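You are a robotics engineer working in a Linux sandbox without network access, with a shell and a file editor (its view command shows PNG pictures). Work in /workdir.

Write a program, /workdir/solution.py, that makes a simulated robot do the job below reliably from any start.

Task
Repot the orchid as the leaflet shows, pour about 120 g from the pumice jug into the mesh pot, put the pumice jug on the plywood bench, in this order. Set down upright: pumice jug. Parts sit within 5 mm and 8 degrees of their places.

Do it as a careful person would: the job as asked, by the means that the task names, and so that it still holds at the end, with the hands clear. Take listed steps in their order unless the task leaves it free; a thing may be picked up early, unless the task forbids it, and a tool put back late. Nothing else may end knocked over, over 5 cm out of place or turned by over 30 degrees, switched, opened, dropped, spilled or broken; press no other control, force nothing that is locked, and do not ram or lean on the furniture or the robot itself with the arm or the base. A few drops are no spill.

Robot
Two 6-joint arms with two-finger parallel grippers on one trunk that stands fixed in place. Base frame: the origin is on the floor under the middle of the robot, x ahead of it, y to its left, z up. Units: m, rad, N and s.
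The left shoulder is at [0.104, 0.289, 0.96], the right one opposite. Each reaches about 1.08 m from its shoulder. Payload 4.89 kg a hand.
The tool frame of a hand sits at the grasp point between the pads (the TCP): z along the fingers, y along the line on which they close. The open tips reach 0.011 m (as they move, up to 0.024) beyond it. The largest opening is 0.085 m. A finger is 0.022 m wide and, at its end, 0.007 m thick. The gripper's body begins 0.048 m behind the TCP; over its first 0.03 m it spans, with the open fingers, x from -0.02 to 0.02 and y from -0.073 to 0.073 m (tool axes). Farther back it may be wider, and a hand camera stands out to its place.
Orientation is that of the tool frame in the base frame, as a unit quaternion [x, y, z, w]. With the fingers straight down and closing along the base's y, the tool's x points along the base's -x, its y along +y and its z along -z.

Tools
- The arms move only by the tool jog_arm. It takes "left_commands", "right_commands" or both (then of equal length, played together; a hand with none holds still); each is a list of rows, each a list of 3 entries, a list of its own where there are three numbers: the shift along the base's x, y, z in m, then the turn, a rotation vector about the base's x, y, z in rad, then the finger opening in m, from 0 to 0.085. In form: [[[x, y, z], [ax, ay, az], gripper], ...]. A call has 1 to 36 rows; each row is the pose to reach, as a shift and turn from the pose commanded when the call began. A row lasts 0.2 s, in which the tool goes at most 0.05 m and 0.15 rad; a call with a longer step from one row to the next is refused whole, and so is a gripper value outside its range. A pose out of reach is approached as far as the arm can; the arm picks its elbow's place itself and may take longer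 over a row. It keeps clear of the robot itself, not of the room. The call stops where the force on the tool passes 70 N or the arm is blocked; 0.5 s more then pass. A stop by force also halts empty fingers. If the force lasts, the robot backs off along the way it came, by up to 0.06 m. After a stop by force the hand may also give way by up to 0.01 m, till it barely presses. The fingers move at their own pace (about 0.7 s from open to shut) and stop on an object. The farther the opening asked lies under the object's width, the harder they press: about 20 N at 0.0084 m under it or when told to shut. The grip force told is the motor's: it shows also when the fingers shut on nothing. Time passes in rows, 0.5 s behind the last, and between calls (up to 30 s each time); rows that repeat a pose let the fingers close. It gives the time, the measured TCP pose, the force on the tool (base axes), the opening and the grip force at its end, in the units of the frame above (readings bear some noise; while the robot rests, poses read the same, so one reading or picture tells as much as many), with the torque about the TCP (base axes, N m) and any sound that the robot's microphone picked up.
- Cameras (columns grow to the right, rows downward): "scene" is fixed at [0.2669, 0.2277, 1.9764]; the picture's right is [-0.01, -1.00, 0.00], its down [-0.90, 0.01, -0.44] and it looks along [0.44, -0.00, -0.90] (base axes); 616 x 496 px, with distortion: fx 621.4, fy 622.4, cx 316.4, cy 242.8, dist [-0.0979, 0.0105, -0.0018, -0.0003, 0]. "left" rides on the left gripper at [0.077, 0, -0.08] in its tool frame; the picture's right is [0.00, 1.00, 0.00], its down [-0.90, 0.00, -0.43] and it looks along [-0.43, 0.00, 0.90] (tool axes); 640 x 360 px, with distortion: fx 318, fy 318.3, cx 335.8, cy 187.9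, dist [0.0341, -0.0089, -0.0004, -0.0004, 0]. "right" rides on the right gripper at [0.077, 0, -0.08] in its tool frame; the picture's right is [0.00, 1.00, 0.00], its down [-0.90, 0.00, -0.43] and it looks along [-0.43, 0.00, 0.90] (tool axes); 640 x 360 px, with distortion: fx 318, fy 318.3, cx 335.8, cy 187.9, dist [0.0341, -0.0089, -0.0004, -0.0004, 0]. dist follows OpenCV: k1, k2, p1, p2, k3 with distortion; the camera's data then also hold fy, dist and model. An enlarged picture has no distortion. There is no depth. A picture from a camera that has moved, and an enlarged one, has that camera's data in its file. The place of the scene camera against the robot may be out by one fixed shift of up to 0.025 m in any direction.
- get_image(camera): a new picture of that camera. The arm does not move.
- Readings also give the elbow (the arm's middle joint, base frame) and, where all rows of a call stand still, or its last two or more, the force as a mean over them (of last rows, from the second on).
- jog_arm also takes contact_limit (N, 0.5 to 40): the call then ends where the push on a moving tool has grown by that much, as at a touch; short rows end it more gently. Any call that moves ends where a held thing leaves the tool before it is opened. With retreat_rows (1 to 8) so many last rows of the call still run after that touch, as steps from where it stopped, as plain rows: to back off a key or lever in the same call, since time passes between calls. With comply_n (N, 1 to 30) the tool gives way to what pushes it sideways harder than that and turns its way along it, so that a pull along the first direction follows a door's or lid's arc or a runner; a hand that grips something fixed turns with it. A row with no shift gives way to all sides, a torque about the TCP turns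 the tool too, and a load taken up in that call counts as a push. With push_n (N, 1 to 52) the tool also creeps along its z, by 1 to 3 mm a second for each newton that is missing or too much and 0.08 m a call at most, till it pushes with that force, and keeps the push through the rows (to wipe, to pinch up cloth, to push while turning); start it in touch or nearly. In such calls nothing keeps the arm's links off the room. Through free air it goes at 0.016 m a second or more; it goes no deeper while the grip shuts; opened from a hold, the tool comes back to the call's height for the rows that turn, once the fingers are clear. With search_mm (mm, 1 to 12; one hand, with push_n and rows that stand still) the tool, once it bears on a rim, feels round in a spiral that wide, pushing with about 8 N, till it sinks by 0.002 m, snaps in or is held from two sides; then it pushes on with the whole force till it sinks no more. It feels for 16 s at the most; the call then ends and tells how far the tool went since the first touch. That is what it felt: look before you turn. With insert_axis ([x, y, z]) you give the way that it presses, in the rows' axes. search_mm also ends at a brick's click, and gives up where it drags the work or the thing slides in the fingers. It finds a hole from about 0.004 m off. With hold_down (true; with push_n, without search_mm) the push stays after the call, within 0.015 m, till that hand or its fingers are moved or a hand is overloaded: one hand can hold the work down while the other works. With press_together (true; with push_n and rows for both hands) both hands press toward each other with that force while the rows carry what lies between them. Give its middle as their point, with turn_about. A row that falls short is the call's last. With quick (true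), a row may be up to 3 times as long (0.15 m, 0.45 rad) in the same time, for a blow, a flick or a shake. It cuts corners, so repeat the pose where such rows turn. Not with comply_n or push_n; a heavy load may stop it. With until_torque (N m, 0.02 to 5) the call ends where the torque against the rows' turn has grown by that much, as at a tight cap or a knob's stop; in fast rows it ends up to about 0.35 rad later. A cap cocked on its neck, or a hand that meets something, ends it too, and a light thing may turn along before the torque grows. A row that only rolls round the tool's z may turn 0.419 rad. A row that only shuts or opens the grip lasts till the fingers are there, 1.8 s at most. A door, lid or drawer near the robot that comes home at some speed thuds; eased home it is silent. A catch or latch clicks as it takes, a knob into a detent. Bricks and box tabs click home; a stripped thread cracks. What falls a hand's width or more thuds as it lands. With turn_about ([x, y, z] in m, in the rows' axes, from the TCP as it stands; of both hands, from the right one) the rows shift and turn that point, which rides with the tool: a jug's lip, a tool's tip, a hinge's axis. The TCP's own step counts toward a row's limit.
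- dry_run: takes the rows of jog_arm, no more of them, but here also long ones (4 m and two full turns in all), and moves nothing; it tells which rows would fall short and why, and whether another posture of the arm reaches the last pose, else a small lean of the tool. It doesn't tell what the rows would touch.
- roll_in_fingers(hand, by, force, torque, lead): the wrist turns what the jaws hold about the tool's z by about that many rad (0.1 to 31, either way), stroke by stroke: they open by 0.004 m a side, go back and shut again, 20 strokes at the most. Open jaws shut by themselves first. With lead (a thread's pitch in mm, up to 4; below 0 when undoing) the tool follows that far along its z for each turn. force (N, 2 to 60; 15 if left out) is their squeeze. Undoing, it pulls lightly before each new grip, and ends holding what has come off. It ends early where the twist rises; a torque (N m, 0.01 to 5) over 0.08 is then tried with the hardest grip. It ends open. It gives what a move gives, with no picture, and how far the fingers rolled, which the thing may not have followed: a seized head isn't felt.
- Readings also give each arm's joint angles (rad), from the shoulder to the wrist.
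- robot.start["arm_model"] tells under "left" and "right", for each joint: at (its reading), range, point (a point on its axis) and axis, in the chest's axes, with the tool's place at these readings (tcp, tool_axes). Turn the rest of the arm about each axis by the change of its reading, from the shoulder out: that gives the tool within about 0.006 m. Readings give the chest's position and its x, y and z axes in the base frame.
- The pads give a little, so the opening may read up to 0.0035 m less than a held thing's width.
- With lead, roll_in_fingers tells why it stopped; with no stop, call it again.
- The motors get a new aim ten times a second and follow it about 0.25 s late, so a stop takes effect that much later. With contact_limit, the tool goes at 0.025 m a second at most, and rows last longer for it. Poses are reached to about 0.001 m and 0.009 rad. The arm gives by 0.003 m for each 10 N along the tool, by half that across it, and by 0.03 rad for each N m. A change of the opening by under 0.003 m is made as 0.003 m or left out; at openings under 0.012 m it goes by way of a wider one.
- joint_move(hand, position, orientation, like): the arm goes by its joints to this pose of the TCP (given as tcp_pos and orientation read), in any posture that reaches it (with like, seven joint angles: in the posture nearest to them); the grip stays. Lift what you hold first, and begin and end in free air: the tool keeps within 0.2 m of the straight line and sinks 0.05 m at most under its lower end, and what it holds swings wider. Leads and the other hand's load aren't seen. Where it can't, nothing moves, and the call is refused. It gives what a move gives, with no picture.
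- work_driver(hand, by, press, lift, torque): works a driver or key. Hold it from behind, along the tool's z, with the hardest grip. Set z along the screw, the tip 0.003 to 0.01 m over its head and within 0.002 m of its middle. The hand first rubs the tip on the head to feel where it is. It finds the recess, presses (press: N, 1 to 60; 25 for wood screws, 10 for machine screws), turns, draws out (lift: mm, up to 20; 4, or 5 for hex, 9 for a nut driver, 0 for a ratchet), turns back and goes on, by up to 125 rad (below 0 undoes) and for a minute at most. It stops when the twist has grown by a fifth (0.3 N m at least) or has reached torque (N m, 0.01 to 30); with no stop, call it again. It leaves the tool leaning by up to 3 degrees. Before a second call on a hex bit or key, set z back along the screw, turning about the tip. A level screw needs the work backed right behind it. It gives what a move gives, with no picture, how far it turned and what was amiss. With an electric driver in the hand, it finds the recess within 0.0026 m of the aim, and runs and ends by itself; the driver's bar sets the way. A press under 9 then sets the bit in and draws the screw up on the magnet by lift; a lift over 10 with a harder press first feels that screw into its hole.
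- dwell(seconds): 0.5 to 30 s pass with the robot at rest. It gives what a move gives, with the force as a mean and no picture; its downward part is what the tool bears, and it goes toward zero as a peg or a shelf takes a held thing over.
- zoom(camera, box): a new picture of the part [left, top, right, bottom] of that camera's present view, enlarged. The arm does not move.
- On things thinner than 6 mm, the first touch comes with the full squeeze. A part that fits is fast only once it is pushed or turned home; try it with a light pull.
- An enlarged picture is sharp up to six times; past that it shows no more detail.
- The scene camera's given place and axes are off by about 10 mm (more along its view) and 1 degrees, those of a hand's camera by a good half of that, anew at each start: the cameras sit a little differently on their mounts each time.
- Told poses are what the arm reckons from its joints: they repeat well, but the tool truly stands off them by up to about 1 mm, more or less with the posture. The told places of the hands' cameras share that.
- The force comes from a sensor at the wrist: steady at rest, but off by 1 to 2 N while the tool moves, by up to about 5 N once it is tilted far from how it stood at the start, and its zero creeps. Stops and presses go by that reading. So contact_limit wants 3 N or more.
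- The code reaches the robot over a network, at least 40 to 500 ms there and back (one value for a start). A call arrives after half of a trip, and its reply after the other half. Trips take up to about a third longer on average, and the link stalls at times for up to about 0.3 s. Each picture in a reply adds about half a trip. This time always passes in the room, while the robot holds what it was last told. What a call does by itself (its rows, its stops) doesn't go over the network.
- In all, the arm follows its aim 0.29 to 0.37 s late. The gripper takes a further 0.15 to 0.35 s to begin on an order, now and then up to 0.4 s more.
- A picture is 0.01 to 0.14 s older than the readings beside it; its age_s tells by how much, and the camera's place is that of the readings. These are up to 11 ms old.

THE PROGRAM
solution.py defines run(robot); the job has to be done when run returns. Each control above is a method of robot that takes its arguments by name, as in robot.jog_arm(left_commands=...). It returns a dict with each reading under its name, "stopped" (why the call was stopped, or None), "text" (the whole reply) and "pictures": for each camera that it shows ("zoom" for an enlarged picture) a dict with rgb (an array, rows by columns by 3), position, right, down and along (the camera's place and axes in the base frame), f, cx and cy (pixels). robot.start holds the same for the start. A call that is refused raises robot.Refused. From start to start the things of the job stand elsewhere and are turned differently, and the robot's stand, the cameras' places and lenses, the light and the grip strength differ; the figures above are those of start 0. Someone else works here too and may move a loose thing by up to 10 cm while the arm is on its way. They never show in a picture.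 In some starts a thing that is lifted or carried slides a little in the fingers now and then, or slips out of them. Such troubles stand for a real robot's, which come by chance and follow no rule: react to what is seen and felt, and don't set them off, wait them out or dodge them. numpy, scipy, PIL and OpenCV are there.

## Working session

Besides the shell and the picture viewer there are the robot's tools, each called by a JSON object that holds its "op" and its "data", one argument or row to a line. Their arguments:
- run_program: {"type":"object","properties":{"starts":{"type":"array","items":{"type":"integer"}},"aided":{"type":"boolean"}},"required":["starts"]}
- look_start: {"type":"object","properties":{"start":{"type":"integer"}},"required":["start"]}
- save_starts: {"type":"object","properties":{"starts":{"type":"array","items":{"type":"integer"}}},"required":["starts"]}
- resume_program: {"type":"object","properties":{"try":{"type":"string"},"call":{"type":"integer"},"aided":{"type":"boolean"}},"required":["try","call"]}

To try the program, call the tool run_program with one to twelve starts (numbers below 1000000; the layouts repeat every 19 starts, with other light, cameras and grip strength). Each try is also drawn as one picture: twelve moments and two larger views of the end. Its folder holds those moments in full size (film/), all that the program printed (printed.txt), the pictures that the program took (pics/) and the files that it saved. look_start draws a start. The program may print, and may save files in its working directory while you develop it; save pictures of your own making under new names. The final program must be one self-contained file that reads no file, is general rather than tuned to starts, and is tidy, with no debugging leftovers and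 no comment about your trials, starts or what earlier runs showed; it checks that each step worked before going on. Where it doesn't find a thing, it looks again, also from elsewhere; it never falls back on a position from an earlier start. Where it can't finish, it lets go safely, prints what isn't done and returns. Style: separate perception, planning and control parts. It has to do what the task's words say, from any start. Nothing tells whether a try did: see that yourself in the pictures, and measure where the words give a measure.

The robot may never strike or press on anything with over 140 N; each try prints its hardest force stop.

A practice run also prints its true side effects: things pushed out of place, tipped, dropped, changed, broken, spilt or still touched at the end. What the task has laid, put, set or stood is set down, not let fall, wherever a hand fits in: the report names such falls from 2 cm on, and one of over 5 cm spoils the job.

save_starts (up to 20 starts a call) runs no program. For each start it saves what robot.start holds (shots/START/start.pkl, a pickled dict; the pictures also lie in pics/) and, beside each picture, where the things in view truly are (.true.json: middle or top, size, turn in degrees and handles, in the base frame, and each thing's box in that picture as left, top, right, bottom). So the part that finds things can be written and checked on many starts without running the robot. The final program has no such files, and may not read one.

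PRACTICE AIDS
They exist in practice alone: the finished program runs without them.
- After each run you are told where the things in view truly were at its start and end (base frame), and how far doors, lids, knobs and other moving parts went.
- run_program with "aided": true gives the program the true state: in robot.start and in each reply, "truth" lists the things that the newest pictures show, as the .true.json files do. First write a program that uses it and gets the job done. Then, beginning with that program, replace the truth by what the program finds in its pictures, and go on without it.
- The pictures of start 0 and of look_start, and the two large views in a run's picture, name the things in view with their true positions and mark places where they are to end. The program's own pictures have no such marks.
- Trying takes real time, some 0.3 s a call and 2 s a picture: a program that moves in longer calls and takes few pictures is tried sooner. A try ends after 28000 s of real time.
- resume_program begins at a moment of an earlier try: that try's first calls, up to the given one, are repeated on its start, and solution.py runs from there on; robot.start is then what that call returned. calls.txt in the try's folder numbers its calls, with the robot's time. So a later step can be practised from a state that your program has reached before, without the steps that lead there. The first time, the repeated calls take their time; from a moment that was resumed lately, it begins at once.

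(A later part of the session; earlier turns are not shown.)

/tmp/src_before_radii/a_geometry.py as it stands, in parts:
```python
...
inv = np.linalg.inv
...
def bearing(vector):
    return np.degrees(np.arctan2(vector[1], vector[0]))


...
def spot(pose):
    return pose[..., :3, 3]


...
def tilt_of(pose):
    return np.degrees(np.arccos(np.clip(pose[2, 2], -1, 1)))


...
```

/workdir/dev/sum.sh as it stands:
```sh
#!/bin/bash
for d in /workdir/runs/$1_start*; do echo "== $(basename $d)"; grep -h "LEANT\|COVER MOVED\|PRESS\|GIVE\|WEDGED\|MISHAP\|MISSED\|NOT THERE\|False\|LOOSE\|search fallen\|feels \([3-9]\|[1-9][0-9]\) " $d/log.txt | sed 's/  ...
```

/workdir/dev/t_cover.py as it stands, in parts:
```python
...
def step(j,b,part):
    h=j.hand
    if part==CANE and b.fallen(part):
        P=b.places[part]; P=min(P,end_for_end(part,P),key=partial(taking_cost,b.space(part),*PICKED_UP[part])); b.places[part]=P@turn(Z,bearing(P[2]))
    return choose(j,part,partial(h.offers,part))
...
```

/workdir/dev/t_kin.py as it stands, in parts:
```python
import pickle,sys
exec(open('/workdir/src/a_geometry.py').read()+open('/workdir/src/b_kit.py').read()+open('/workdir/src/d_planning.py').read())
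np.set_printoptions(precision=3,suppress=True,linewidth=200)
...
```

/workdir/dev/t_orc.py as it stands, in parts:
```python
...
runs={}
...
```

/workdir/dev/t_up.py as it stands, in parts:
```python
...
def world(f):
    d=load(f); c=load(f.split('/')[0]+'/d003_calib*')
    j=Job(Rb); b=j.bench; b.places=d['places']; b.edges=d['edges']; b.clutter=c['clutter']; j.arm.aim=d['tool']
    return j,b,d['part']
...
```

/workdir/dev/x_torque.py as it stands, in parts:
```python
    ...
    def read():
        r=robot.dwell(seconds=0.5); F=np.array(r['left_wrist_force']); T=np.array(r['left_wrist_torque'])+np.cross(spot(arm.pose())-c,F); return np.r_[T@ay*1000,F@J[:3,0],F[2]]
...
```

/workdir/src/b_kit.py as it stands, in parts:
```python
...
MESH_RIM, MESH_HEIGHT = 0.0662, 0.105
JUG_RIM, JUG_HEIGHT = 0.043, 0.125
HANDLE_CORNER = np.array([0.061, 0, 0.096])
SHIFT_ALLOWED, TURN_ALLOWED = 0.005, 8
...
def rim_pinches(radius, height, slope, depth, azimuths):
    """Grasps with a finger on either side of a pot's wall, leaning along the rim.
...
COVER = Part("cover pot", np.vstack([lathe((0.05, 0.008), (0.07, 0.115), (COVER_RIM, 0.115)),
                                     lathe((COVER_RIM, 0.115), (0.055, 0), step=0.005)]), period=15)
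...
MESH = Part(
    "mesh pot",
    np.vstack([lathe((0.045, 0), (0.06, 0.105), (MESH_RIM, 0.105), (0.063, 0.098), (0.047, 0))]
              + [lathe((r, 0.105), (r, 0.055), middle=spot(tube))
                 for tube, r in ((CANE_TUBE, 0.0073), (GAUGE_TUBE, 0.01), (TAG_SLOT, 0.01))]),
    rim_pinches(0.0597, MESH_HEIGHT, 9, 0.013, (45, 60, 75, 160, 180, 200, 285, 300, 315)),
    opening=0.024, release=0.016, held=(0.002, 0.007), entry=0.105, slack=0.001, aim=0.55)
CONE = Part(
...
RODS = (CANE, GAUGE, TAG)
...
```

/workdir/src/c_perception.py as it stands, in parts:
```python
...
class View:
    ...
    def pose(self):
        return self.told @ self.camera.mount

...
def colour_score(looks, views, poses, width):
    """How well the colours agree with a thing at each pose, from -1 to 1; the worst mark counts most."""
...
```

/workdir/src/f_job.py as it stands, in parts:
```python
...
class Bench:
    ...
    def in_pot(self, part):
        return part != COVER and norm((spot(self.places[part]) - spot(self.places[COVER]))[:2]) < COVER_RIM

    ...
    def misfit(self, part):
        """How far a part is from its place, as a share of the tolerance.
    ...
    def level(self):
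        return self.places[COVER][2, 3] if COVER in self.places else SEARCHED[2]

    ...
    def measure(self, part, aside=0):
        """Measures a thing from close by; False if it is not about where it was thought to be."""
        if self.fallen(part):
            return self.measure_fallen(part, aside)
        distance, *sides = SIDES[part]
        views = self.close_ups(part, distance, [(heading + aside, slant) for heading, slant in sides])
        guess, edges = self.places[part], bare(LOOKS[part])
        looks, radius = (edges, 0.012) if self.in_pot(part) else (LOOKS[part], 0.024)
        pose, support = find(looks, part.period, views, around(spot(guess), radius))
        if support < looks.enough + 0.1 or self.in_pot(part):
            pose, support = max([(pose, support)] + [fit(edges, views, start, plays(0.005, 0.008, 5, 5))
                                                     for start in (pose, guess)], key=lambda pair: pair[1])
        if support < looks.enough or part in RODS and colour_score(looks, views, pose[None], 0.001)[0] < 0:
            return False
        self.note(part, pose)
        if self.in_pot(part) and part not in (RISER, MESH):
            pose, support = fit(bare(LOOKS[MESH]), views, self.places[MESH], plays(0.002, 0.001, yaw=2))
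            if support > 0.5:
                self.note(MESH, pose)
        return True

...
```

```bash
cd /workdir; python3 - <<'E'
p='src/f_job.py'; s=open(p).read()
old='''        if support < looks.enough or part in RODS and colour_score(looks, views, pose[None], 0.001)[0] < 0:
            return False
'''
new='''        upright = self.in_pot(part) or tilt_of(pose) < 5 and abs(pose[2, 3] - part.foot - self.level()) < 0.006
        enough = looks.enough if upright else max(looks.enough, 0.72)       # an odd pose wants better proof
        if support < enough or part in RODS and colour_score(looks, views, pose[None], 0.001)[0] < 0:
            return False
'''
assert old in s; open(p,'w').write(s.replace(old,new))
p='src/b_kit.py'; s=open(p).read()
old="    rim_pinches(0.0597, MESH_HEIGHT, 9, 0.013, (45, 60, 75, 160, 180, 200, 285, 300, 315)),\n"
new="    rim_pinches(0.0597, MESH_HEIGHT, 9, 0.013, MESH_FACETS),\n"
assert old in s; s=s.replace(old,new)
old="JUG_RIM, JUG_HEIGHT = 0.043, 0.125\n"
new="MESH_FACETS = 360 / 14 * np.array([2, 3, 6, 7, 8, 11, 12])     # flats of its wall that are clear of its tubes\n"+old
s=s.replace(old,new); open(p,'w').write(s)
E
./build.sh trace; cd dev; cat t_orc.py | head -40; grep -n "def world" -A22 t_up.py
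```

```text
from t_cover import *
runs={}
for r in sorted(glob.glob('/workdir/runs/*_start*')):
    if glob.glob(r+'/d003_calib*') and glob.glob(r+'/*look_pumicejug*') and r[14:17] not in ('054','055','056','057'): runs[int(r.split('start')[1])%19]=r
if __name__=='__main__':
  for k,r in sorted(runs.items()):
    j,b,part=world(sorted(glob.glob(r+'/*look_orchid*'))[0][14:]); out=[]
    for lift,entry in ((0.085,0.11),(0.105,0.135)):
        c=j.hand.choose(replace(ORCHID,lift=lift,entry=entry),[(b.seat(ORCHID),0)],0)
        if c: p=c[0]; out.append(np.array([tilt_of(T@p.held) for T in (p.lift[0],p.lift[-1],p.entry[0],p.entry[-1])]+[180-tilt_of(inv(p.held))]))
        else: out.append('X')
    print(k,spot(b.places[ORCHID])*1000,*out)
4:def world(f):
5-    d=load(f); c=load(f.split('/')[0]+'/d003_calib*')
6-    j=Job(Rb); b=j.bench; b.places=d['places']; b.edges=d['edges']; b.clutter=c['clutter']; j.arm.aim=d['tool']
7-    return j,b,d['part']
8-def why(b,part,handled,pose):
9-    sp=b.space(part); itself=Space(sp.arm,sp.bench,[apply(pose,part.surface)])
10-    nob=Space(sp.arm,np.array([0.3,2,0]),[sp.tree.data]); onlyb=Space(sp.arm,sp.bench,[np.zeros((1,3))])
11-    itself.bench=np.array([0.3,2,0])
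12-    rows=[]
13-    for t in range(0,360,handled.period):
14-      for k,g in enumerate(handled.grasps):
15-        T=pose@turn(Z,t)@g.tool
16-        if T[2,2]>-0.0: continue
17-        out=np.array([at(s*(pose@turn(Z,t))[:3,:3]@g.back)@T for s in np.linspace(0,1,5)])
18-        rows.append((t,k,180-tilt_of(T),sp.strain(out),*[s.clearance(out,handled.opening).min()*1000 for s in (onlyb,nob,itself)]))
19-    rows=np.array(rows); rows=rows[np.argsort(-np.minimum(rows[:,4],rows[:,5])+1000*~np.isfinite(rows[:,3]))]
20-    print('turn k tooltilt strain bench others itself'); print(rows[:3])
21-if __name__=='__main__':
22-  for f in sys.argv[1:]:
23-    j,b,part=world(f); pose=b.places[part]; print('==',f,fmt(pose),'edges',b.edges*1000)
24-    for h in PICKED_UP[part]:
25-        print('cost',taking_cost(b.space(part),h,pose)); why(b,part,h,pose)
26-        seat=b.seat(part)
```

```bash
cd /workdir/dev; grep -n "def step" -A14 t_*.py | head -24; cat > t_facets.py <<'E'
from t_orc import *
def az(plan): return round(bearing(spot(inv(plan.held)))%360), round(180-tilt_of(inv(plan.held)))
for k in sorted(runs):
    r=runs[k]; out=[]; t0=time.time()
    j,b,part=world(sorted(glob.glob(r+'/*look_meshpot*'))[0][14:]); o=''
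    for n in range(3):
        plan,give=step(j,b,part)
        if plan is None: o+='X'; break
        b.places[part]=plan.goal; o+=('s' if b.misfit(part)<0.5 else 'v')+('*' if give else '')+str(az(plan))
        if b.misfit(part)<0.5: break
    out.append(o)
    for name in ('aircone','cane','pumicejug'):
        j,b,part=world(sorted(glob.glob(r+'/*look_'+name+'*'))[0][14:])
        plan,give=step(j,b,MESH); out.append('X' if plan is None else str(az(plan))+('*'*(1+(give>0.005)) if give else ''))
    print(k,(spot(b.places[COVER])[:2]*1000).round(),*out,round(time.time()-t0),flush=True)
E
python3 t_facets.py
```

```text
t_cover.py:14:def step(j,b,part):
t_cover.py-15-    h=j.hand
t_cover.py-16-    if part==CANE and b.fallen(part):
t_cover.py-17-        P=b.places[part]; P=min(P,end_for_end(part,P),key=partial(taking_cost,b.space(part),*PICKED_UP[part])); b.places[part]=P@turn(Z,bearing(P[2]))
t_cover.py-18-    return choose(j,part,partial(h.offers,part))
t_cover.py-19-def choose(j,part,offers):
t_cover.py-20-    gs=[]
t_cover.py-21-    def o(space): gs.append(space.give); return offers(space)
t_cover.py-22-    try: return j.hand.choose(part,o)[0],gs[-1]
t_cover.py-23-    except Failed: return None,None
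t_cover.py-24-if __name__=='__main__':
t_cover.py-25-  runs=sorted(glob.glob('/workdir/runs/05[13]_start*'))
t_cover.py-26-  for name in sys.argv[2:]:
t_cover.py-27-    part=PARTS[name]; res=Counter(); t0=time.time(); bad=[]
t_cover.py-28-    for k in range(int(sys.argv[1])):
0 [879. 261.] s(197, 46) (180, 9) (198, 31) (162, 31) 4
1 [781. 261.] s(309, 9) (154, 9) (162, 31) (162, 31) 5
2 [779. 161.] s(206, 9) (154, 9) (162, 31) (162, 31) 5
3 [731. 162.] s(309, 9) (154, 9) (162, 31) (162, 31) 6
4 [730. 261.] s(51, 9) (154, 9) (162, 31) (162, 31) 5
5 [781. 161.] s(206, 9) (206, 9) (198, 31) (162, 31) 4
6 [879. 161.] s(81, 17) (206, 9) (198, 31) (162, 31) 4
7 [681. 161.] s(51, 9) (206, 9) (198, 31) (162, 31) 5
8 [679. 212.] s(309, 9) (51, 9) (162, 31) (162, 31) 8
9 [680. 161.] s(309, 9) (206, 9) (198, 31) (162, 31) 6
10 [779. 212.] s(309, 9) (154, 9) (162, 31) (162, 31) 5
11 [780. 161.] s(51, 9) (309, 9) (198, 31) (162, 31) 6
12 [879. 161.] s(206, 9) (206, 9) (198, 31) (162, 31) 3
13 [780. 162.] s(77, 9) (206, 9) (198, 31) (198, 31) 4
14 [829. 211.] s(206, 9) (283, 9) (198, 31) (162, 31) 4
15 [830. 262.] s(51, 9) (154, 9) (162, 31) (162, 31) 5
16 [731. 162.] s(309, 9) (180, 9) (198, 31) (162, 31) 5
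17 [731. 161.] s(283, 9) (51, 9) (162, 31) (162, 31) 5
18 [880. 161.] s(162, 31) (154, 9) (198, 31) (162, 31) 4
```

{"op": "run_program", "data": {
  "starts": [282,283,286,287,288,289,290,292]
}}

```text
start 282: the program ran to its end; ended at 1591 s after 444 calls; force stops 0; side effects: none; picture: runs/086_start282/film.png
truly, at the start (base frame, m): pot riser middle [0.596, 0.01, 0.75], turned -8.0 degrees; mesh pot middle [0.764, -0.059, 0.793], turned 92.0 degrees; air cone middle [0.559, 0.143, 0.764], turned 42.0 degrees; potbound orchid middle [0.73, 0.391, 0.869], turned -119.0 degrees; green cane middle [0.588, 0.349, 0.846], turned -90.0 degrees; water level gauge middle [0.585, 0.301, 0.791], turned -90.0 degrees; yellow name tag middle [0.586, 0.251, 0.791], turned -90.0 degrees; pumice jug middle [0.57, -0.152, 0.803], turned -130.0 degrees; plywood bench top [0.81, -0.179, 0.74], turned -90.0 degrees; green riser middle [0.6, -0.306, 0.807], turned -90.0 degrees; red riser middle [0.6, -0.254, 0.784], turned -90.0 degrees; blue riser middle [0.6, -0.358, 0.799], turned -90.0 degrees; yellow mist nozzle middle [0.73, -0.244, 0.755], turned -90.0 degrees; yellow riser middle [0.6, -0.41, 0.792], turned -90.0 degrees
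truly, at the end (base frame, m): mesh pot middle [0.729, 0.16, 0.821], turned -90.0 degrees; air cone middle [0.728, 0.16, 0.796], turned 40.0 degrees; potbound orchid middle [0.722, 0.284, 0.865], turned -150.0 degrees; green cane middle [0.588, 0.349, 0.846], turned -90.0 degrees; water level gauge middle [0.585, 0.301, 0.791], turned -90.0 degrees; yellow name tag middle [0.586, 0.251, 0.791], turned -90.0 degrees; pumice jug middle [0.57, -0.152, 0.803], turned -130.0 degrees; plywood bench top [0.81, -0.179, 0.74], turned -90.0 degrees; blue riser middle [0.6, -0.358, 0.799], turned -90.0 degrees; yellow riser middle [0.6, -0.41, 0.792], turned -90.0 degrees; green riser middle [0.6, -0.306, 0.807], turned -90.0 degrees; pressure gauge middle [0.6, -0.462, 0.771], turned -90.0 degrees; red riser middle [0.6, -0.254, 0.784], turned -90.0 degrees
While placing the orchid: the arm did not get through (stopped in row 9 (left hand): the held thing left the tool; the commanded pose is now the measured one).
While placing the orchid: the orchid is not to be found.
While placing the orchid: the orchid is not to be found.
While placing the orchid: the orchid is not to be found.
While placing the orchid: the orchid is not to be found.
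While placing the orchid: the orchid is not to be found.
Not done: placing the orchid, placing the cane, placing the gauge, placing the name tag, pouring the pumice, setting the jug down

start 283: the program ran to its end; ended at 1133 s after 362 calls; force stops 0; side effects: none; picture: runs/086_start283/film.png
truly, at the start (base frame, m): pot riser middle [0.572, 0.082, 0.75], turned -126.0 degrees; mesh pot middle [0.885, -0.053, 0.793], turned 168.0 degrees; air cone middle [0.747, -0.11, 0.764], turned 18.0 degrees; potbound orchid middle [0.703, 0.374, 0.869], turned -112.0 degrees; green cane middle [0.588, 0.348, 0.846], turned -90.0 degrees; water level gauge middle [0.585, 0.301, 0.791], turned -90.0 degrees; yellow name tag middle [0.586, 0.251, 0.791], turned -90.0 degrees; pumice jug middle [0.565, -0.144, 0.803], turned 31.0 degrees; plywood bench top [0.81, -0.179, 0.74], turned -90.0 degrees; green riser middle [0.6, -0.306, 0.807], turned -90.0 degrees; red riser middle [0.6, -0.254, 0.784], turned -90.0 degrees; blue riser middle [0.6, -0.358, 0.799], turned -90.0 degrees; yellow riser middle [0.6, -0.41, 0.792], turned -90.0 degrees
truly, at the end (base frame, m): mesh pot middle [0.73, 0.161, 0.821], turned -90.0 degrees; air cone middle [0.732, 0.161, 0.796], turned 17.0 degrees; potbound orchid middle [0.732, 0.165, 0.902], turned -90.0 degrees; green cane middle [0.777, 0.16, 0.932], turned -90.0 degrees; water level gauge middle [0.709, 0.12, 0.877], turned -90.0 degrees; yellow name tag middle [0.709, 0.202, 0.887], turned -152.0 degrees; pumice jug middle [0.543, -0.087, 0.803], turned 132.0 degrees; plywood bench top [0.81, -0.179, 0.74], turned -90.0 degrees; blue riser middle [0.6, -0.358, 0.799], turned -90.0 degrees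; yellow riser middle [0.6, -0.41, 0.792], turned -90.0 degrees; green riser middle [0.6, -0.306, 0.807], turned -90.0 degrees; pressure gauge middle [0.6, -0.462, 0.771], turned -90.0 degrees; red riser middle [0.6, -0.254, 0.784], turned -90.0 degrees
Done; about 118 g were poured.

start 286: the program ran to its end; ended at 1060 s after 342 calls; force stops 0; side effects: none; picture: runs/086_start286/film.png
truly, at the start (base frame, m): pot riser middle [0.619, 0.126, 0.75], turned -97.0 degrees; mesh pot middle [0.782, 0.061, 0.793], turned 93.0 degrees; air cone middle [0.621, 0.257, 0.764], turned -49.0 degrees; potbound orchid middle [0.742, 0.499, 0.869], turned -90.0 degrees; green cane middle [0.638, 0.448, 0.846], turned -90.0 degrees; water level gauge middle [0.635, 0.401, 0.791], turned -90.0 degrees; yellow name tag middle [0.636, 0.351, 0.791], turned -90.0 degrees; pumice jug middle [0.62, -0.018, 0.803], turned -82.0 degrees; plywood bench top [0.86, -0.079, 0.74], turned -90.0 degrees
truly, at the end (base frame, m): mesh pot middle [0.779, 0.262, 0.821], turned -89.0 degrees; potbound orchid middle [0.781, 0.266, 0.902], turned -90.0 degrees; green cane middle [0.826, 0.263, 0.932], turned -94.0 degrees; water level gauge middle [0.758, 0.221, 0.877], turned -89.0 degrees; yellow name tag middle [0.757, 0.303, 0.887], turned -151.0 degrees; pumice jug middle [0.615, -0.053, 0.803], turned 163.0 degrees; plywood bench top [0.86, -0.079, 0.74], turned -90.0 degrees; blue riser middle [0.65, -0.258, 0.799], turned -90.0 degrees; nozzle strainer middle [0.65, -0.484, 0.759], turned -90.0 degrees; green riser middle [0.65, -0.206, 0.807], turned -90.0 degrees
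While placing the riser: the arm did not get through (stopped in row 8 (left hand): the held thing left the tool; the commanded pose is now the measured one).
Done; about 124 g were poured.

start 287: the program ran to its end; ended at 1080 s after 311 calls; force stops 0; side effects: none; picture: runs/086_start287/film.png
truly, at the start (base frame, m): pot riser middle [0.613, 0.027, 0.75], turned -88.0 degrees; mesh pot middle [0.849, -0.107, 0.793], turned -166.0 degrees; air cone middle [0.916, 0.288, 0.764], turned 63.0 degrees; potbound orchid middle [0.735, 0.388, 0.869], turned -103.0 degrees; green cane middle [0.638, 0.349, 0.846], turned -90.0 degrees; water level gauge middle [0.635, 0.301, 0.791], turned -90.0 degrees; yellow name tag middle [0.636, 0.251, 0.791], turned -90.0 degrees; pumice jug middle [0.636, -0.101, 0.803], turned 180.0 degrees; plywood bench top [0.86, -0.179, 0.74], turned -90.0 degrees
truly, at the end (base frame, m): mesh pot middle [0.779, 0.162, 0.821], turned -90.0 degrees; potbound orchid middle [0.782, 0.166, 0.902], turned -90.0 degrees; green cane middle [0.829, 0.16, 0.932], turned -97.0 degrees; water level gauge middle [0.758, 0.122, 0.877], turned -90.0 degrees; yellow name tag middle [0.758, 0.203, 0.887], turned -152.0 degrees; pumice jug middle [0.613, -0.063, 0.803], turned 159.0 degrees; plywood bench top [0.86, -0.179, 0.74], turned -90.0 degrees; green riser middle [0.65, -0.306, 0.807], turned -90.0 degrees; red riser middle [0.65, -0.254, 0.784], turned -90.0 degrees
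Done; about 124 g were poured.

start 288: the program ran to its end; ended at 1069 s after 346 calls; force stops 0; side effects: none; picture: runs/086_start288/film.png
truly, at the start (base frame, m): pot riser middle [0.538, 0.013, 0.75], turned 180.0 degrees; mesh pot middle [0.756, -0.029, 0.793], turned 69.0 degrees; air cone middle [0.592, 0.475, 0.764], turned -160.0 degrees; potbound orchid middle [0.728, 0.379, 0.869], turned -61.0 degrees; green cane middle [0.588, 0.349, 0.846], turned -90.0 degrees; water level gauge middle [0.585, 0.301, 0.791], turned -90.0 degrees; yellow name tag middle [0.586, 0.251, 0.791], turned -90.0 degrees; pumice jug middle [0.578, -0.152, 0.803], turned 20.0 degrees; plywood bench top [0.81, -0.179, 0.74], turned -90.0 degrees
truly, at the end (base frame, m): mesh pot middle [0.729, 0.162, 0.821], turned -89.0 degrees; potbound orchid middle [0.731, 0.165, 0.902], turned -90.0 degrees; green cane middle [0.776, 0.163, 0.932], turned -80.0 degrees; water level gauge middle [0.709, 0.122, 0.877], turned -90.0 degrees; yellow name tag middle [0.706, 0.205, 0.887], turned -151.0 degrees; pumice jug middle [0.545, -0.085, 0.803], turned 132.0 degrees; plywood bench top [0.81, -0.179, 0.74], turned -90.0 degrees; blue riser middle [0.6, -0.358, 0.799], turned -90.0 degrees; yellow riser middle [0.6, -0.41, 0.792], turned -90.0 degrees; green riser middle [0.6, -0.306, 0.807], turned -90.0 degrees; red riser middle [0.6, -0.254, 0.784], turned -90.0 degrees
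Done; about 120 g were poured.

start 289: the program ran to its end; ended at 952 s after 317 calls; force stops 0; side effects: none; picture: runs/086_start289/film.png
truly, at the start (base frame, m): pot riser middle [0.561, 0.068, 0.75], turned 163.0 degrees; mesh pot middle [0.761, 0.061, 0.793], turned -107.0 degrees; air cone middle [0.6, 0.194, 0.764], turned -157.0 degrees; potbound orchid middle [0.767, 0.494, 0.869], turned -96.0 degrees; green cane middle [0.588, 0.448, 0.846], turned -90.0 degrees; water level gauge middle [0.585, 0.401, 0.791], turned -90.0 degrees; yellow name tag middle [0.586, 0.351, 0.791], turned -90.0 degrees; pumice jug middle [0.575, -0.068, 0.803], turned 173.0 degrees; plywood bench top [0.81, -0.079, 0.74], turned -90.0 degrees; green riser middle [0.6, -0.206, 0.807], turned -90.0 degrees; red riser middle [0.6, -0.154, 0.784], turned -90.0 degrees
truly, at the end (base frame, m): pot riser middle [0.73, 0.261, 0.758], turned 150.0 degrees; mesh pot middle [0.732, 0.261, 0.821], turned -91.0 degrees; potbound orchid middle [0.734, 0.264, 0.902], turned -90.0 degrees; green cane middle [0.778, 0.26, 0.932], turned -85.0 degrees; water level gauge middle [0.71, 0.22, 0.877], turned -90.0 degrees; yellow name tag middle [0.71, 0.302, 0.887], turned -153.0 degrees; pumice jug middle [0.589, -0.022, 0.803], turned 161.0 degrees; plywood bench top [0.81, -0.079, 0.74], turned -90.0 degrees; yellow riser middle [0.6, -0.31, 0.792], turned -90.0 degrees; pressure gauge middle [0.6, -0.362, 0.771], turned -90.0 degrees; blue riser middle [0.6, -0.258, 0.799], turned -90.0 degrees; nozzle strainer middle [0.6, -0.439, 0.759], turned -90.0 degrees; nozzle strainer middle [0.6, -0.484, 0.759], turned -90.0 degrees; green riser middle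 [0.6, -0.206, 0.807], turned -90.0 degrees
While placing the riser: the fingers met something on their way to the riser.
Done; about 118 g were poured.

start 290: the program ran to its end; ended at 865 s after 273 calls; force stops 0; side effects: none; picture: runs/086_start290/film.png
truly, at the start (base frame, m): pot riser middle [0.55, -0.034, 0.75], turned 100.0 degrees; mesh pot middle [0.784, -0.007, 0.793], turned -177.0 degrees; air cone middle [0.647, 0.148, 0.764], turned -56.0 degrees; potbound orchid middle [0.736, 0.34, 0.869], turned -72.0 degrees; green cane middle [0.638, 0.349, 0.846], turned -90.0 degrees; water level gauge middle [0.635, 0.301, 0.791], turned -90.0 degrees; yellow name tag middle [0.636, 0.251, 0.791], turned -90.0 degrees; pumice jug middle [0.735, -0.147, 0.803], turned 6.0 degrees; plywood bench top [0.86, -0.179, 0.74], turned -90.0 degrees; green riser middle [0.65, -0.306, 0.807], turned -90.0 degrees; red riser middle [0.65, -0.254, 0.784], turned -90.0 degrees; blue riser middle [0.65, -0.358, 0.799], turned -90.0 degrees; yellow riser middle [0.65, -0.41, 0.792], turned -90.0 degrees
truly, at the end (base frame, m): mesh pot middle [0.779, 0.162, 0.821], turned -90.0 degrees; potbound orchid middle [0.781, 0.164, 0.902], turned -91.0 degrees; green cane middle [0.827, 0.162, 0.932], turned -111.0 degrees; water level gauge middle [0.758, 0.122, 0.877], turned -90.0 degrees; yellow name tag middle [0.757, 0.203, 0.887], turned -152.0 degrees; pumice jug middle [0.592, -0.085, 0.803], turned 134.0 degrees; plywood bench top [0.86, -0.179, 0.74], turned -90.0 degrees; blue riser middle [0.65, -0.358, 0.799], turned -90.0 degrees; yellow riser middle [0.65, -0.41, 0.792], turned -90.0 degrees; green riser middle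 [0.65, -0.306, 0.807], turned -90.0 degrees; red riser middle [0.65, -0.254, 0.784], turned -90.0 degrees
Done; about 116 g were poured.

start 292: the program ran to its end; ended at 1469 s after 471 calls; force stops 0; side effects: none; picture: runs/086_start292/film.png
truly, at the start (base frame, m): pot riser middle [0.528, 0.074, 0.75], turned -95.0 degrees; mesh pot middle [0.685, -0.109, 0.793], turned -75.0 degrees; air cone middle [0.626, 0.027, 0.764], turned -89.0 degrees; potbound orchid middle [0.733, 0.372, 0.869], turned -122.0 degrees; green cane middle [0.538, 0.349, 0.846], turned -90.0 degrees; water level gauge middle [0.535, 0.301, 0.791], turned -90.0 degrees; yellow name tag middle [0.536, 0.251, 0.791], turned -90.0 degrees; pumice jug middle [0.454, -0.132, 0.803], turned -119.0 degrees; plywood bench top [0.76, -0.179, 0.74], turned -90.0 degrees; outgrown clear pot middle [0.731, 0.368, 0.776], turned -122.0 degrees; glazed cover pot middle [0.68, 0.161, 0.798], turned -90.0 degrees
truly, at the end (base frame, m): pot riser middle [0.68, 0.161, 0.758], turned -90.0 degrees; mesh pot middle [0.68, 0.161, 0.821], turned -90.0 degrees; air cone middle [0.681, 0.161, 0.796], turned -89.0 degrees; potbound orchid middle [0.681, 0.166, 0.902], turned -90.0 degrees; green cane middle [0.725, 0.163, 0.932], turned -109.0 degrees; water level gauge middle [0.659, 0.12, 0.877], turned -90.0 degrees; yellow name tag middle [0.658, 0.202, 0.887], turned -152.0 degrees; pumice jug middle [0.496, -0.115, 0.803], turned 128.0 degrees; plywood bench top [0.76, -0.179, 0.74], turned -90.0 degrees; blue riser middle [0.55, -0.358, 0.799], turned -90.0 degrees; yellow riser middle [0.55, -0.41, 0.792], turned -90.0 degrees; green riser middle [0.55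, -0.306, 0.807], turned -90.0 degrees; pressure gauge middle [0.55, -0.462, 0.771], turned -90.0 degrees; red riser middle [0.55, -0.254, 0.784], turned -90.0 degrees; glazed cover pot middle [0.68, 0.161, 0.798], turned -90.0 degrees
While placing the mesh pot: the arm did not get through (stopped in row 6 (left hand): the held thing left the tool; the commanded pose is now the measured one).
While placing the mesh pot: the arm did not get through (stopped in row 12 (left hand): the held thing left the tool; the commanded pose is now the measured one).
While pouring the pumice: the arm did not get through (stopped in row 5 (left hand): the arm was blocked (forearm on something outside); the commanded pose is now the measured one).
Done; about 126 g were poured.
```

```bash
cd /workdir; dev/sum.sh 086 9; sed -n '/look orchid/,$p' runs/086_start282/log.txt | head -24 | cut -c1-150
```

```text
== 086_start282
 353 MISHAP the arm did not get through (stopped in row 9 (left hand): the held thing left the tool; the commanded pose is no
 377 MISSED orchid [726.7 387.0 740.4] yaw -118.6 tilt 0.1 su 0.38 0.31 0.36
 390 MISSED orchid [726.7 387.0 740.4] yaw -118.6 tilt 0.1 su 0.29 0.38 0.25
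 448 MISSED orchid [718.9 282.0 741.7] yaw -149.6 tilt 0.8 su 0.50 0.67 0.69
 467 search fallen orchid [717.0 280.9 736.1] yaw -150.5 tilt 0.1 su 0.47
 497 MISSED orchid [717.0 280.9 736.1] yaw -150.5 tilt 0.1 su 0.67
 551 MISSED orchid [740.0 287.0 744.0] yaw -151.8 tilt 4.9 su 0.48 0.65 0.49
 571 search fallen orchid [717.2 281.4 736.1] yaw -150.5 tilt 0.1 su 0.44
 605 MISSED orchid [717.2 281.4 736.1] yaw -150.5 tilt 0.1 su 0.68

== 086_start283
 904 jug slid [11. 6.6] swing 2.7 su 0.55 tilt 6.5 LOOSE
0.0 T9 77.3 T4 97.8 T3 103.5 T2 113.8 T1 118.3 
== 086_start286
 184 MISHAP the arm did not get through (stopped in row 8 (left hand): the held thing left the tool; the commanded pose is no
0.0 T8 93.2 T3 107.1 T2 113.9 T1 111.8 T1 124.0 
== 086_start287
 306 GIVE 0.004 air cone
0.0 T9 86.1 T3 97.7 T3 110.8 T1 124.4 
== 086_start288
0.0 T9 92.5 T3 106.7 T2 113.6 T1 112.7 T1 119.7 
== 086_start289
 173 MISHAP the fingers met something on their way to the riser w 0.016 [575.8 81.8 825.4] yaw 43.8 tilt 167.0 None
 189 MISSED riser [561.8 68.0 739.9] yaw 43.6 tilt 0.0 su 0.21 0.21 0.21
 194 MISSED riser [561.8 68.0 739.9] yaw 43.6 tilt 0.0 su 0.22 0.24 0.23
0.0 T8 95.0 T3 112.6 T1 117.9 
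== 086_start290
0.0 T8 83.4 T4 116.4 
== 086_start292
 219 NOT THERE mesh pot [684.3 -111.2 739.0] yaw 14.6 tilt 0.0 0.19
 226 MISSED mesh pot [685.4 -109.2 739.1] yaw 15.5 tilt 0.0 su 0.21 0.36 0.16
 231 MISSED mesh pot [685.4 -109.2 739.1] yaw 15.5 tilt 0.0 su 0.24 0.31 0.15
 303 MISHAP the arm did not get through (stopped in row 6 (left hand): the held thing left the tool; the commanded pose is no
 322 MISSED mesh pot [784.8 -104.4 739.5] yaw 15.7 tilt 0.0 su 0.17 0.17 0.08
 331 MISSED mesh pot [784.8 -104.4 739.5] yaw 15.7 tilt 0.0 su 0.15 0.15 0.05
 382 MISSED mesh pot [648.9 -79.2 739.8] yaw -66.7 tilt 0.0 su 0.30 0.36 0.39
 403 search fallen mesh pot [693.9 -90.5 785.0] yaw -92.7 tilt 79.2 su 0.33
 466 MISHAP the arm did not get through (stopped in row 12 (left hand): the held thing left the tool; the commanded pose is n
0.0 T8 99.1 T2 110.2 T1 113.2 T1 114.2 T1 126.0 
  333 look orchid [726.7 387.0 740.4] yaw -118.6 tilt 0.1 su 0.76
  351   took orchid w 0.0268 F 42.0 tool [719.7 374.5 1044.4] yaw 61.2 tilt 179.6
  353 MISHAP the arm did not get through (stopped in row 9 (left hand): the held thing left the tool; the commanded pose is now the measured one) | w 
  377 MISSED orchid [726.7 387.0 740.4] yaw -118.6 tilt 0.1 su 0.38 0.31 0.36
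  390 MISSED orchid [726.7 387.0 740.4] yaw -118.6 tilt 0.1 su 0.29 0.38 0.25
  429 search orchid [718.9 282.0 741.7] yaw -149.6 tilt 0.8 su 0.32
  448 MISSED orchid [718.9 282.0 741.7] yaw -149.6 tilt 0.8 su 0.50 0.67 0.69
  467 search fallen orchid [717.0 280.9 736.1] yaw -150.5 tilt 0.1 su 0.47
  497 MISSED orchid [717.0 280.9 736.1] yaw -150.5 tilt 0.1 su 0.67
  532 search orchid [740.0 287.0 744.0] yaw -151.8 tilt 4.9 su 0.29
  551 MISSED orchid [740.0 287.0 744.0] yaw -151.8 tilt 4.9 su 0.48 0.65 0.49
  571 search fallen orchid [717.2 281.4 736.1] yaw -150.5 tilt 0.1 su 0.44
  605 MISSED orchid [717.2 281.4 736.1] yaw -150.5 tilt 0.1 su 0.68
  605 MISHAP the orchid is not to be found | w 0.0851 [631.2 332.8 1075.7] yaw 150.0 tilt 170.4 None
  618 MISSED orchid [726.7 387.0 740.4] yaw -118.6 tilt 0.1 su 0.24 0.35 0.35
  632 MISSED orchid [726.7 387.0 740.4] yaw -118.6 tilt 0.1 su 0.36 0.44 0.24
  670 search orchid [713.7 279.9 743.4] yaw -152.3 tilt 2.0 su 0.39
  690 MISSED orchid [713.7 279.9 743.4] yaw -152.3 tilt 2.0 su 0.53 0.61 0.62
  710 search fallen orchid [716.7 281.3 736.3] yaw -150.4 tilt 0.3 su 0.49
  741 MISSED orchid [716.7 281.3 736.3] yaw -150.4 tilt 0.3 su 0.68
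  775 search orchid [729.7 287.0 741.7] yaw -148.3 tilt 4.1 su 0.36
  794 MISSED orchid [729.7 287.0 741.7] yaw -148.3 tilt 4.1 su 0.48 0.67 0.48
  814 search fallen orchid [716.9 280.8 736.2] yaw -150.5 tilt 0.2 su 0.47
  846 MISSED orchid [716.9 280.8 736.2] yaw -150.5 tilt 0.2 su 0.71
```

View /workdir/runs/086_start282/film.png

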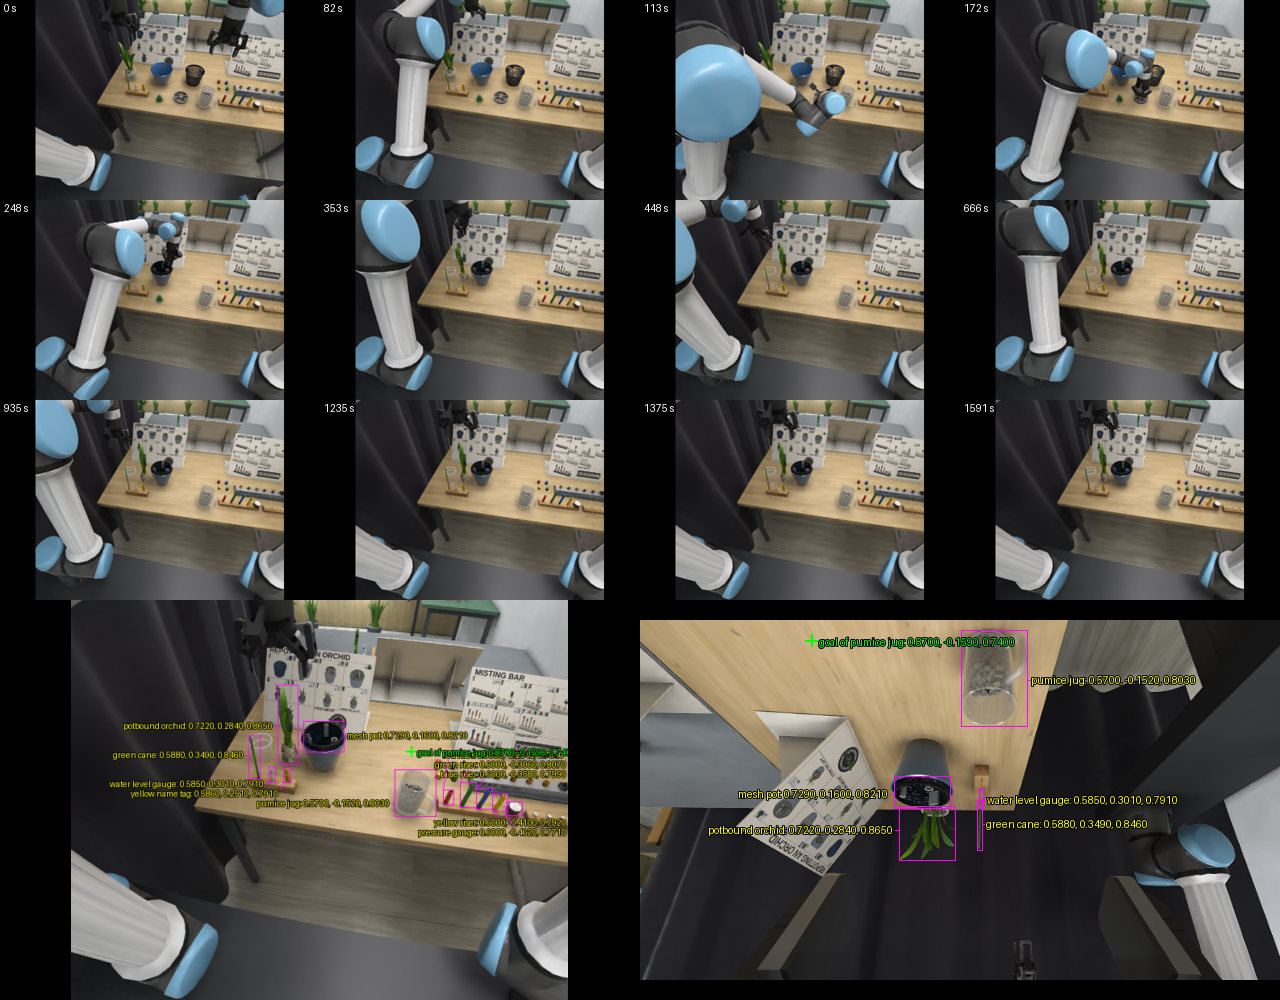

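```bash
cd /workdir; grep -n "\.foot" src/*.py; for d in runs/08[356]_*; do grep -h -m1 "search orchid" $d/log.txt | cut -c20-90 | tr '\n' ' '; grep -h -m1 "search riser" $d/log.txt | cut -c20-42 | tr '\n' ' '; grep -h -m1 "look orchid" $d/log.txt | cut -c18-100; done | head -12; sed -n '/look pumice jug/,$p' runs/086_start292/log.txt | cut -c1-330
```

```text
src/f_job.py:135:        places = self.spots(part, middle, radius, ruled_out) + part.foot * Z
src/f_job.py:150:        self.places[HOLDER] = at((cane + tag) / 2 - GAUGE.foot * Z, bearing(cane - tag) + 90)
src/f_job.py:171:        upright = self.in_pot(part) or tilt_of(pose) < 5 and abs(pose[2, 3] - part.foot - self.level()) < 0.006
 [744.7 502.5 740.0] yaw -90.1 tilt 2.3 su 0.47 [618.2 124.9 734.2] yaw  [741.7 494.1 740.9] yaw -90.1 tilt 0.0 su 0.82
 [731.0 376.5 740.7] yaw -61.1 tilt 0.2 su 0.50 [539.0 13.5 730.1] yaw   [732.2 377.6 741.3] yaw -60.8 tilt 0.7 su 0.70
 [828.1 373.3 737.1] yaw -71.2 tilt 1.0 su 0.54 [717.9 74.2 733.9] yaw   [830.8 373.0 740.2] yaw -71.3 tilt 0.2 su 0.66
 [816.3 438.9 735.4] yaw -88.8 tilt 0.5 su 0.62 [802.1 106.2 728.9] yaw  [817.4 437.2 738.8] yaw -89.2 tilt 0.1 su 0.80
 [899.6 391.3 737.8] yaw -124.7 tilt 0.2 su 0.58 [663.3 196.9 734.7] yaw  [898.6 390.1 741.1] yaw -124.7 tilt 0.1 su 0.72
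 [760.8 453.0 736.5] yaw -79.4 tilt 1.0 su 0.52 [497.5 8.9 725.9] yaw 2  [762.3 450.4 741.1] yaw -79.6 tilt 0.3 su 0.71
 [766.3 490.8 739.3] yaw -96.4 tilt 0.3 su 0.63 [560.9 66.1 731.2] yaw   [765.5 491.2 740.3] yaw -96.1 tilt 0.4 su 0.81
 [899.3 392.0 739.0] yaw -124.7 tilt 0.1 su 0.51 [663.4 197.9 735.1] yaw  [899.4 390.2 740.9] yaw -124.8 tilt 0.2 su 0.64 0.63 0.67
 [713.1 420.0 734.6] yaw -72.7 tilt 0.8 su 0.50 [611.4 80.0 722.6] yaw   [717.4 417.9 739.0] yaw -72.9 tilt 0.7 su 0.58 0.65 0.67
 [735.2 391.5 736.9] yaw -122.3 tilt 0.9 su 0.46 [648.5 -6.2 727.8] yaw   [733.7 387.7 740.8] yaw -122.4 tilt 0.2 su 0.78
 [961.9 355.2 736.7] yaw -87.6 tilt 0.7 su 0.68 [700.1 27.9 734.5] yaw   [963.7 353.5 740.0] yaw -88.0 tilt 0.0 su 0.81
 [833.9 354.3 737.3] yaw -74.3 tilt 1.1 su 0.53 [582.9 79.2 724.5] yaw   [835.3 349.9 740.9] yaw -74.9 tilt 0.2 su 0.65
  961 look pumice jug [463.5 -115.6 739.7] yaw -118.7 tilt 0.0 su 0.81
  978   took pumice jug w 0.0052 F 36.0 tool [474.7 -154.7 887.7] yaw -163.9 tilt 179.0
  990   lowered pumice jug feels 2 [-0.2 -0.5  0.5] tilt 0
 1002 look pumice jug [508.0 -130.1 739.8] yaw 128.1 tilt 0.0 su 0.82
 1010 near pumice jug [507.8 -131.3 740.2] yaw 129.0 tilt 0.0 0.52
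 1018   took pumice jug w 0.0109 F 22.7 tool [466.6 -76.2 868.3] yaw 127.7 tilt 104.8
 1020    jug slid [14.4 -1. ] swing 12.3 su 0.62 tilt 11.9 LOOSE
 1020 LEANT the left forearm leant on something, up to 37 N [465.9 -79.  879.9] [0.54, 1.0, 0.0, 2.11, 4.6, 1.21, -0.16] ['pour', 'new', 'read_level', 'move_jug', 'travel', 'follow', 'play']
 1027 LEANT the left forearm leant on something, up to 19 N [465.7 -79.  880.9] [0.54, 1.0, 0.0, 2.1, 4.61, 1.21, -0.16] ['run', 'pour', 'new', 'read_level', 'travel', 'follow', 'play']
 1027 MISHAP the arm did not get through (stopped in row 5 (left hand): the arm was blocked (forearm on something outside); the commanded pose is now the measured one) | w 0.0109 [465.9 -79.0 879.9] yaw 67.3 tilt 94.2 stopped in row 5 (left hand): the arm was blocked (forearm on something outside); the commanded pose is now the 
 1027 LEANT the left forearm leant on something, up to 18 N [471.7 -84.1 889.4] [0.55, 0.9, 0.0, 2.14, 4.42, 1.22, -0.07] ['_free', 'free', 'put', 'carry', 'travel', 'follow', 'play']
 1039   lowered pumice jug feels 2 [-0.5  0.1  2.3] tilt 7
 1052 look pumice jug [512.9 -130.2 739.8] yaw 116.8 tilt 0.0 su 0.81
 1074   took pumice jug w 0.0052 F 35.5 tool [474.1 -117.0 887.5] yaw 71.9 tilt 179.2
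 1081   lowered pumice jug feels 2 [ 0.3 -0.3  1.5] tilt 0
 1094 look pumice jug [507.5 -130.3 739.9] yaw 128.1 tilt 0.0 su 0.84
 1110   took pumice jug w 0.0109 F 38.1 tool [466.1 -77.1 867.2] yaw 127.7 tilt 105.2
 1112    jug slid [-0.5 -1.1] swing -1.2 su 0.66 tilt 1.1 
 1122 POURED 0.0 level 79.6
 1162    jug slid [-1.6  0.8] swing -5.6 su 0.73 tilt 87.8 
 1188 TIP 8 [87. 93.]
 1204    jug slid [ 5.4 -3.2] swing -9.9 su 0.53 tilt 4.3 
 1214 POURED 99.1 level 39.5
 1230    jug slid [-2.9  5. ] swing -9.0 su 0.66 tilt 65.8 
 1248 TIP 2 [93. 93.]
 1274 POURED 110.2 level 35.0
 1302 TIP 1 [93. 93.]
 1319    jug slid [0.7 3. ] swing -10.9 su 0.61 tilt 1.8 
 1328 POURED 113.2 level 33.8
 1345    jug slid [-3.1  5.8] swing -11.5 su 0.62 tilt 64.4 
 1357 TIP 1 [93. 93.]
 1373    jug slid [1.1 3.2] swing -10.7 su 0.68 tilt 0.8 
 1382 POURED 114.2 level 33.4
 1400    jug slid [-3.3  5.8] swing -11.3 su 0.61 tilt 64.3 
 1411 TIP 1 [93. 93.]
 1427    jug slid [-6.9  9.4] swing -4.6 su 0.63 tilt 6.8 LOOSE
 1437 POURED 126.0 level 28.6
 1450   lowered pumice jug feels 2 [-0.5  0.5  2.3] tilt 0
 1463 look pumice jug [506.9 -130.4 739.6] yaw 128.0 tilt 0.0 su 0.81
```

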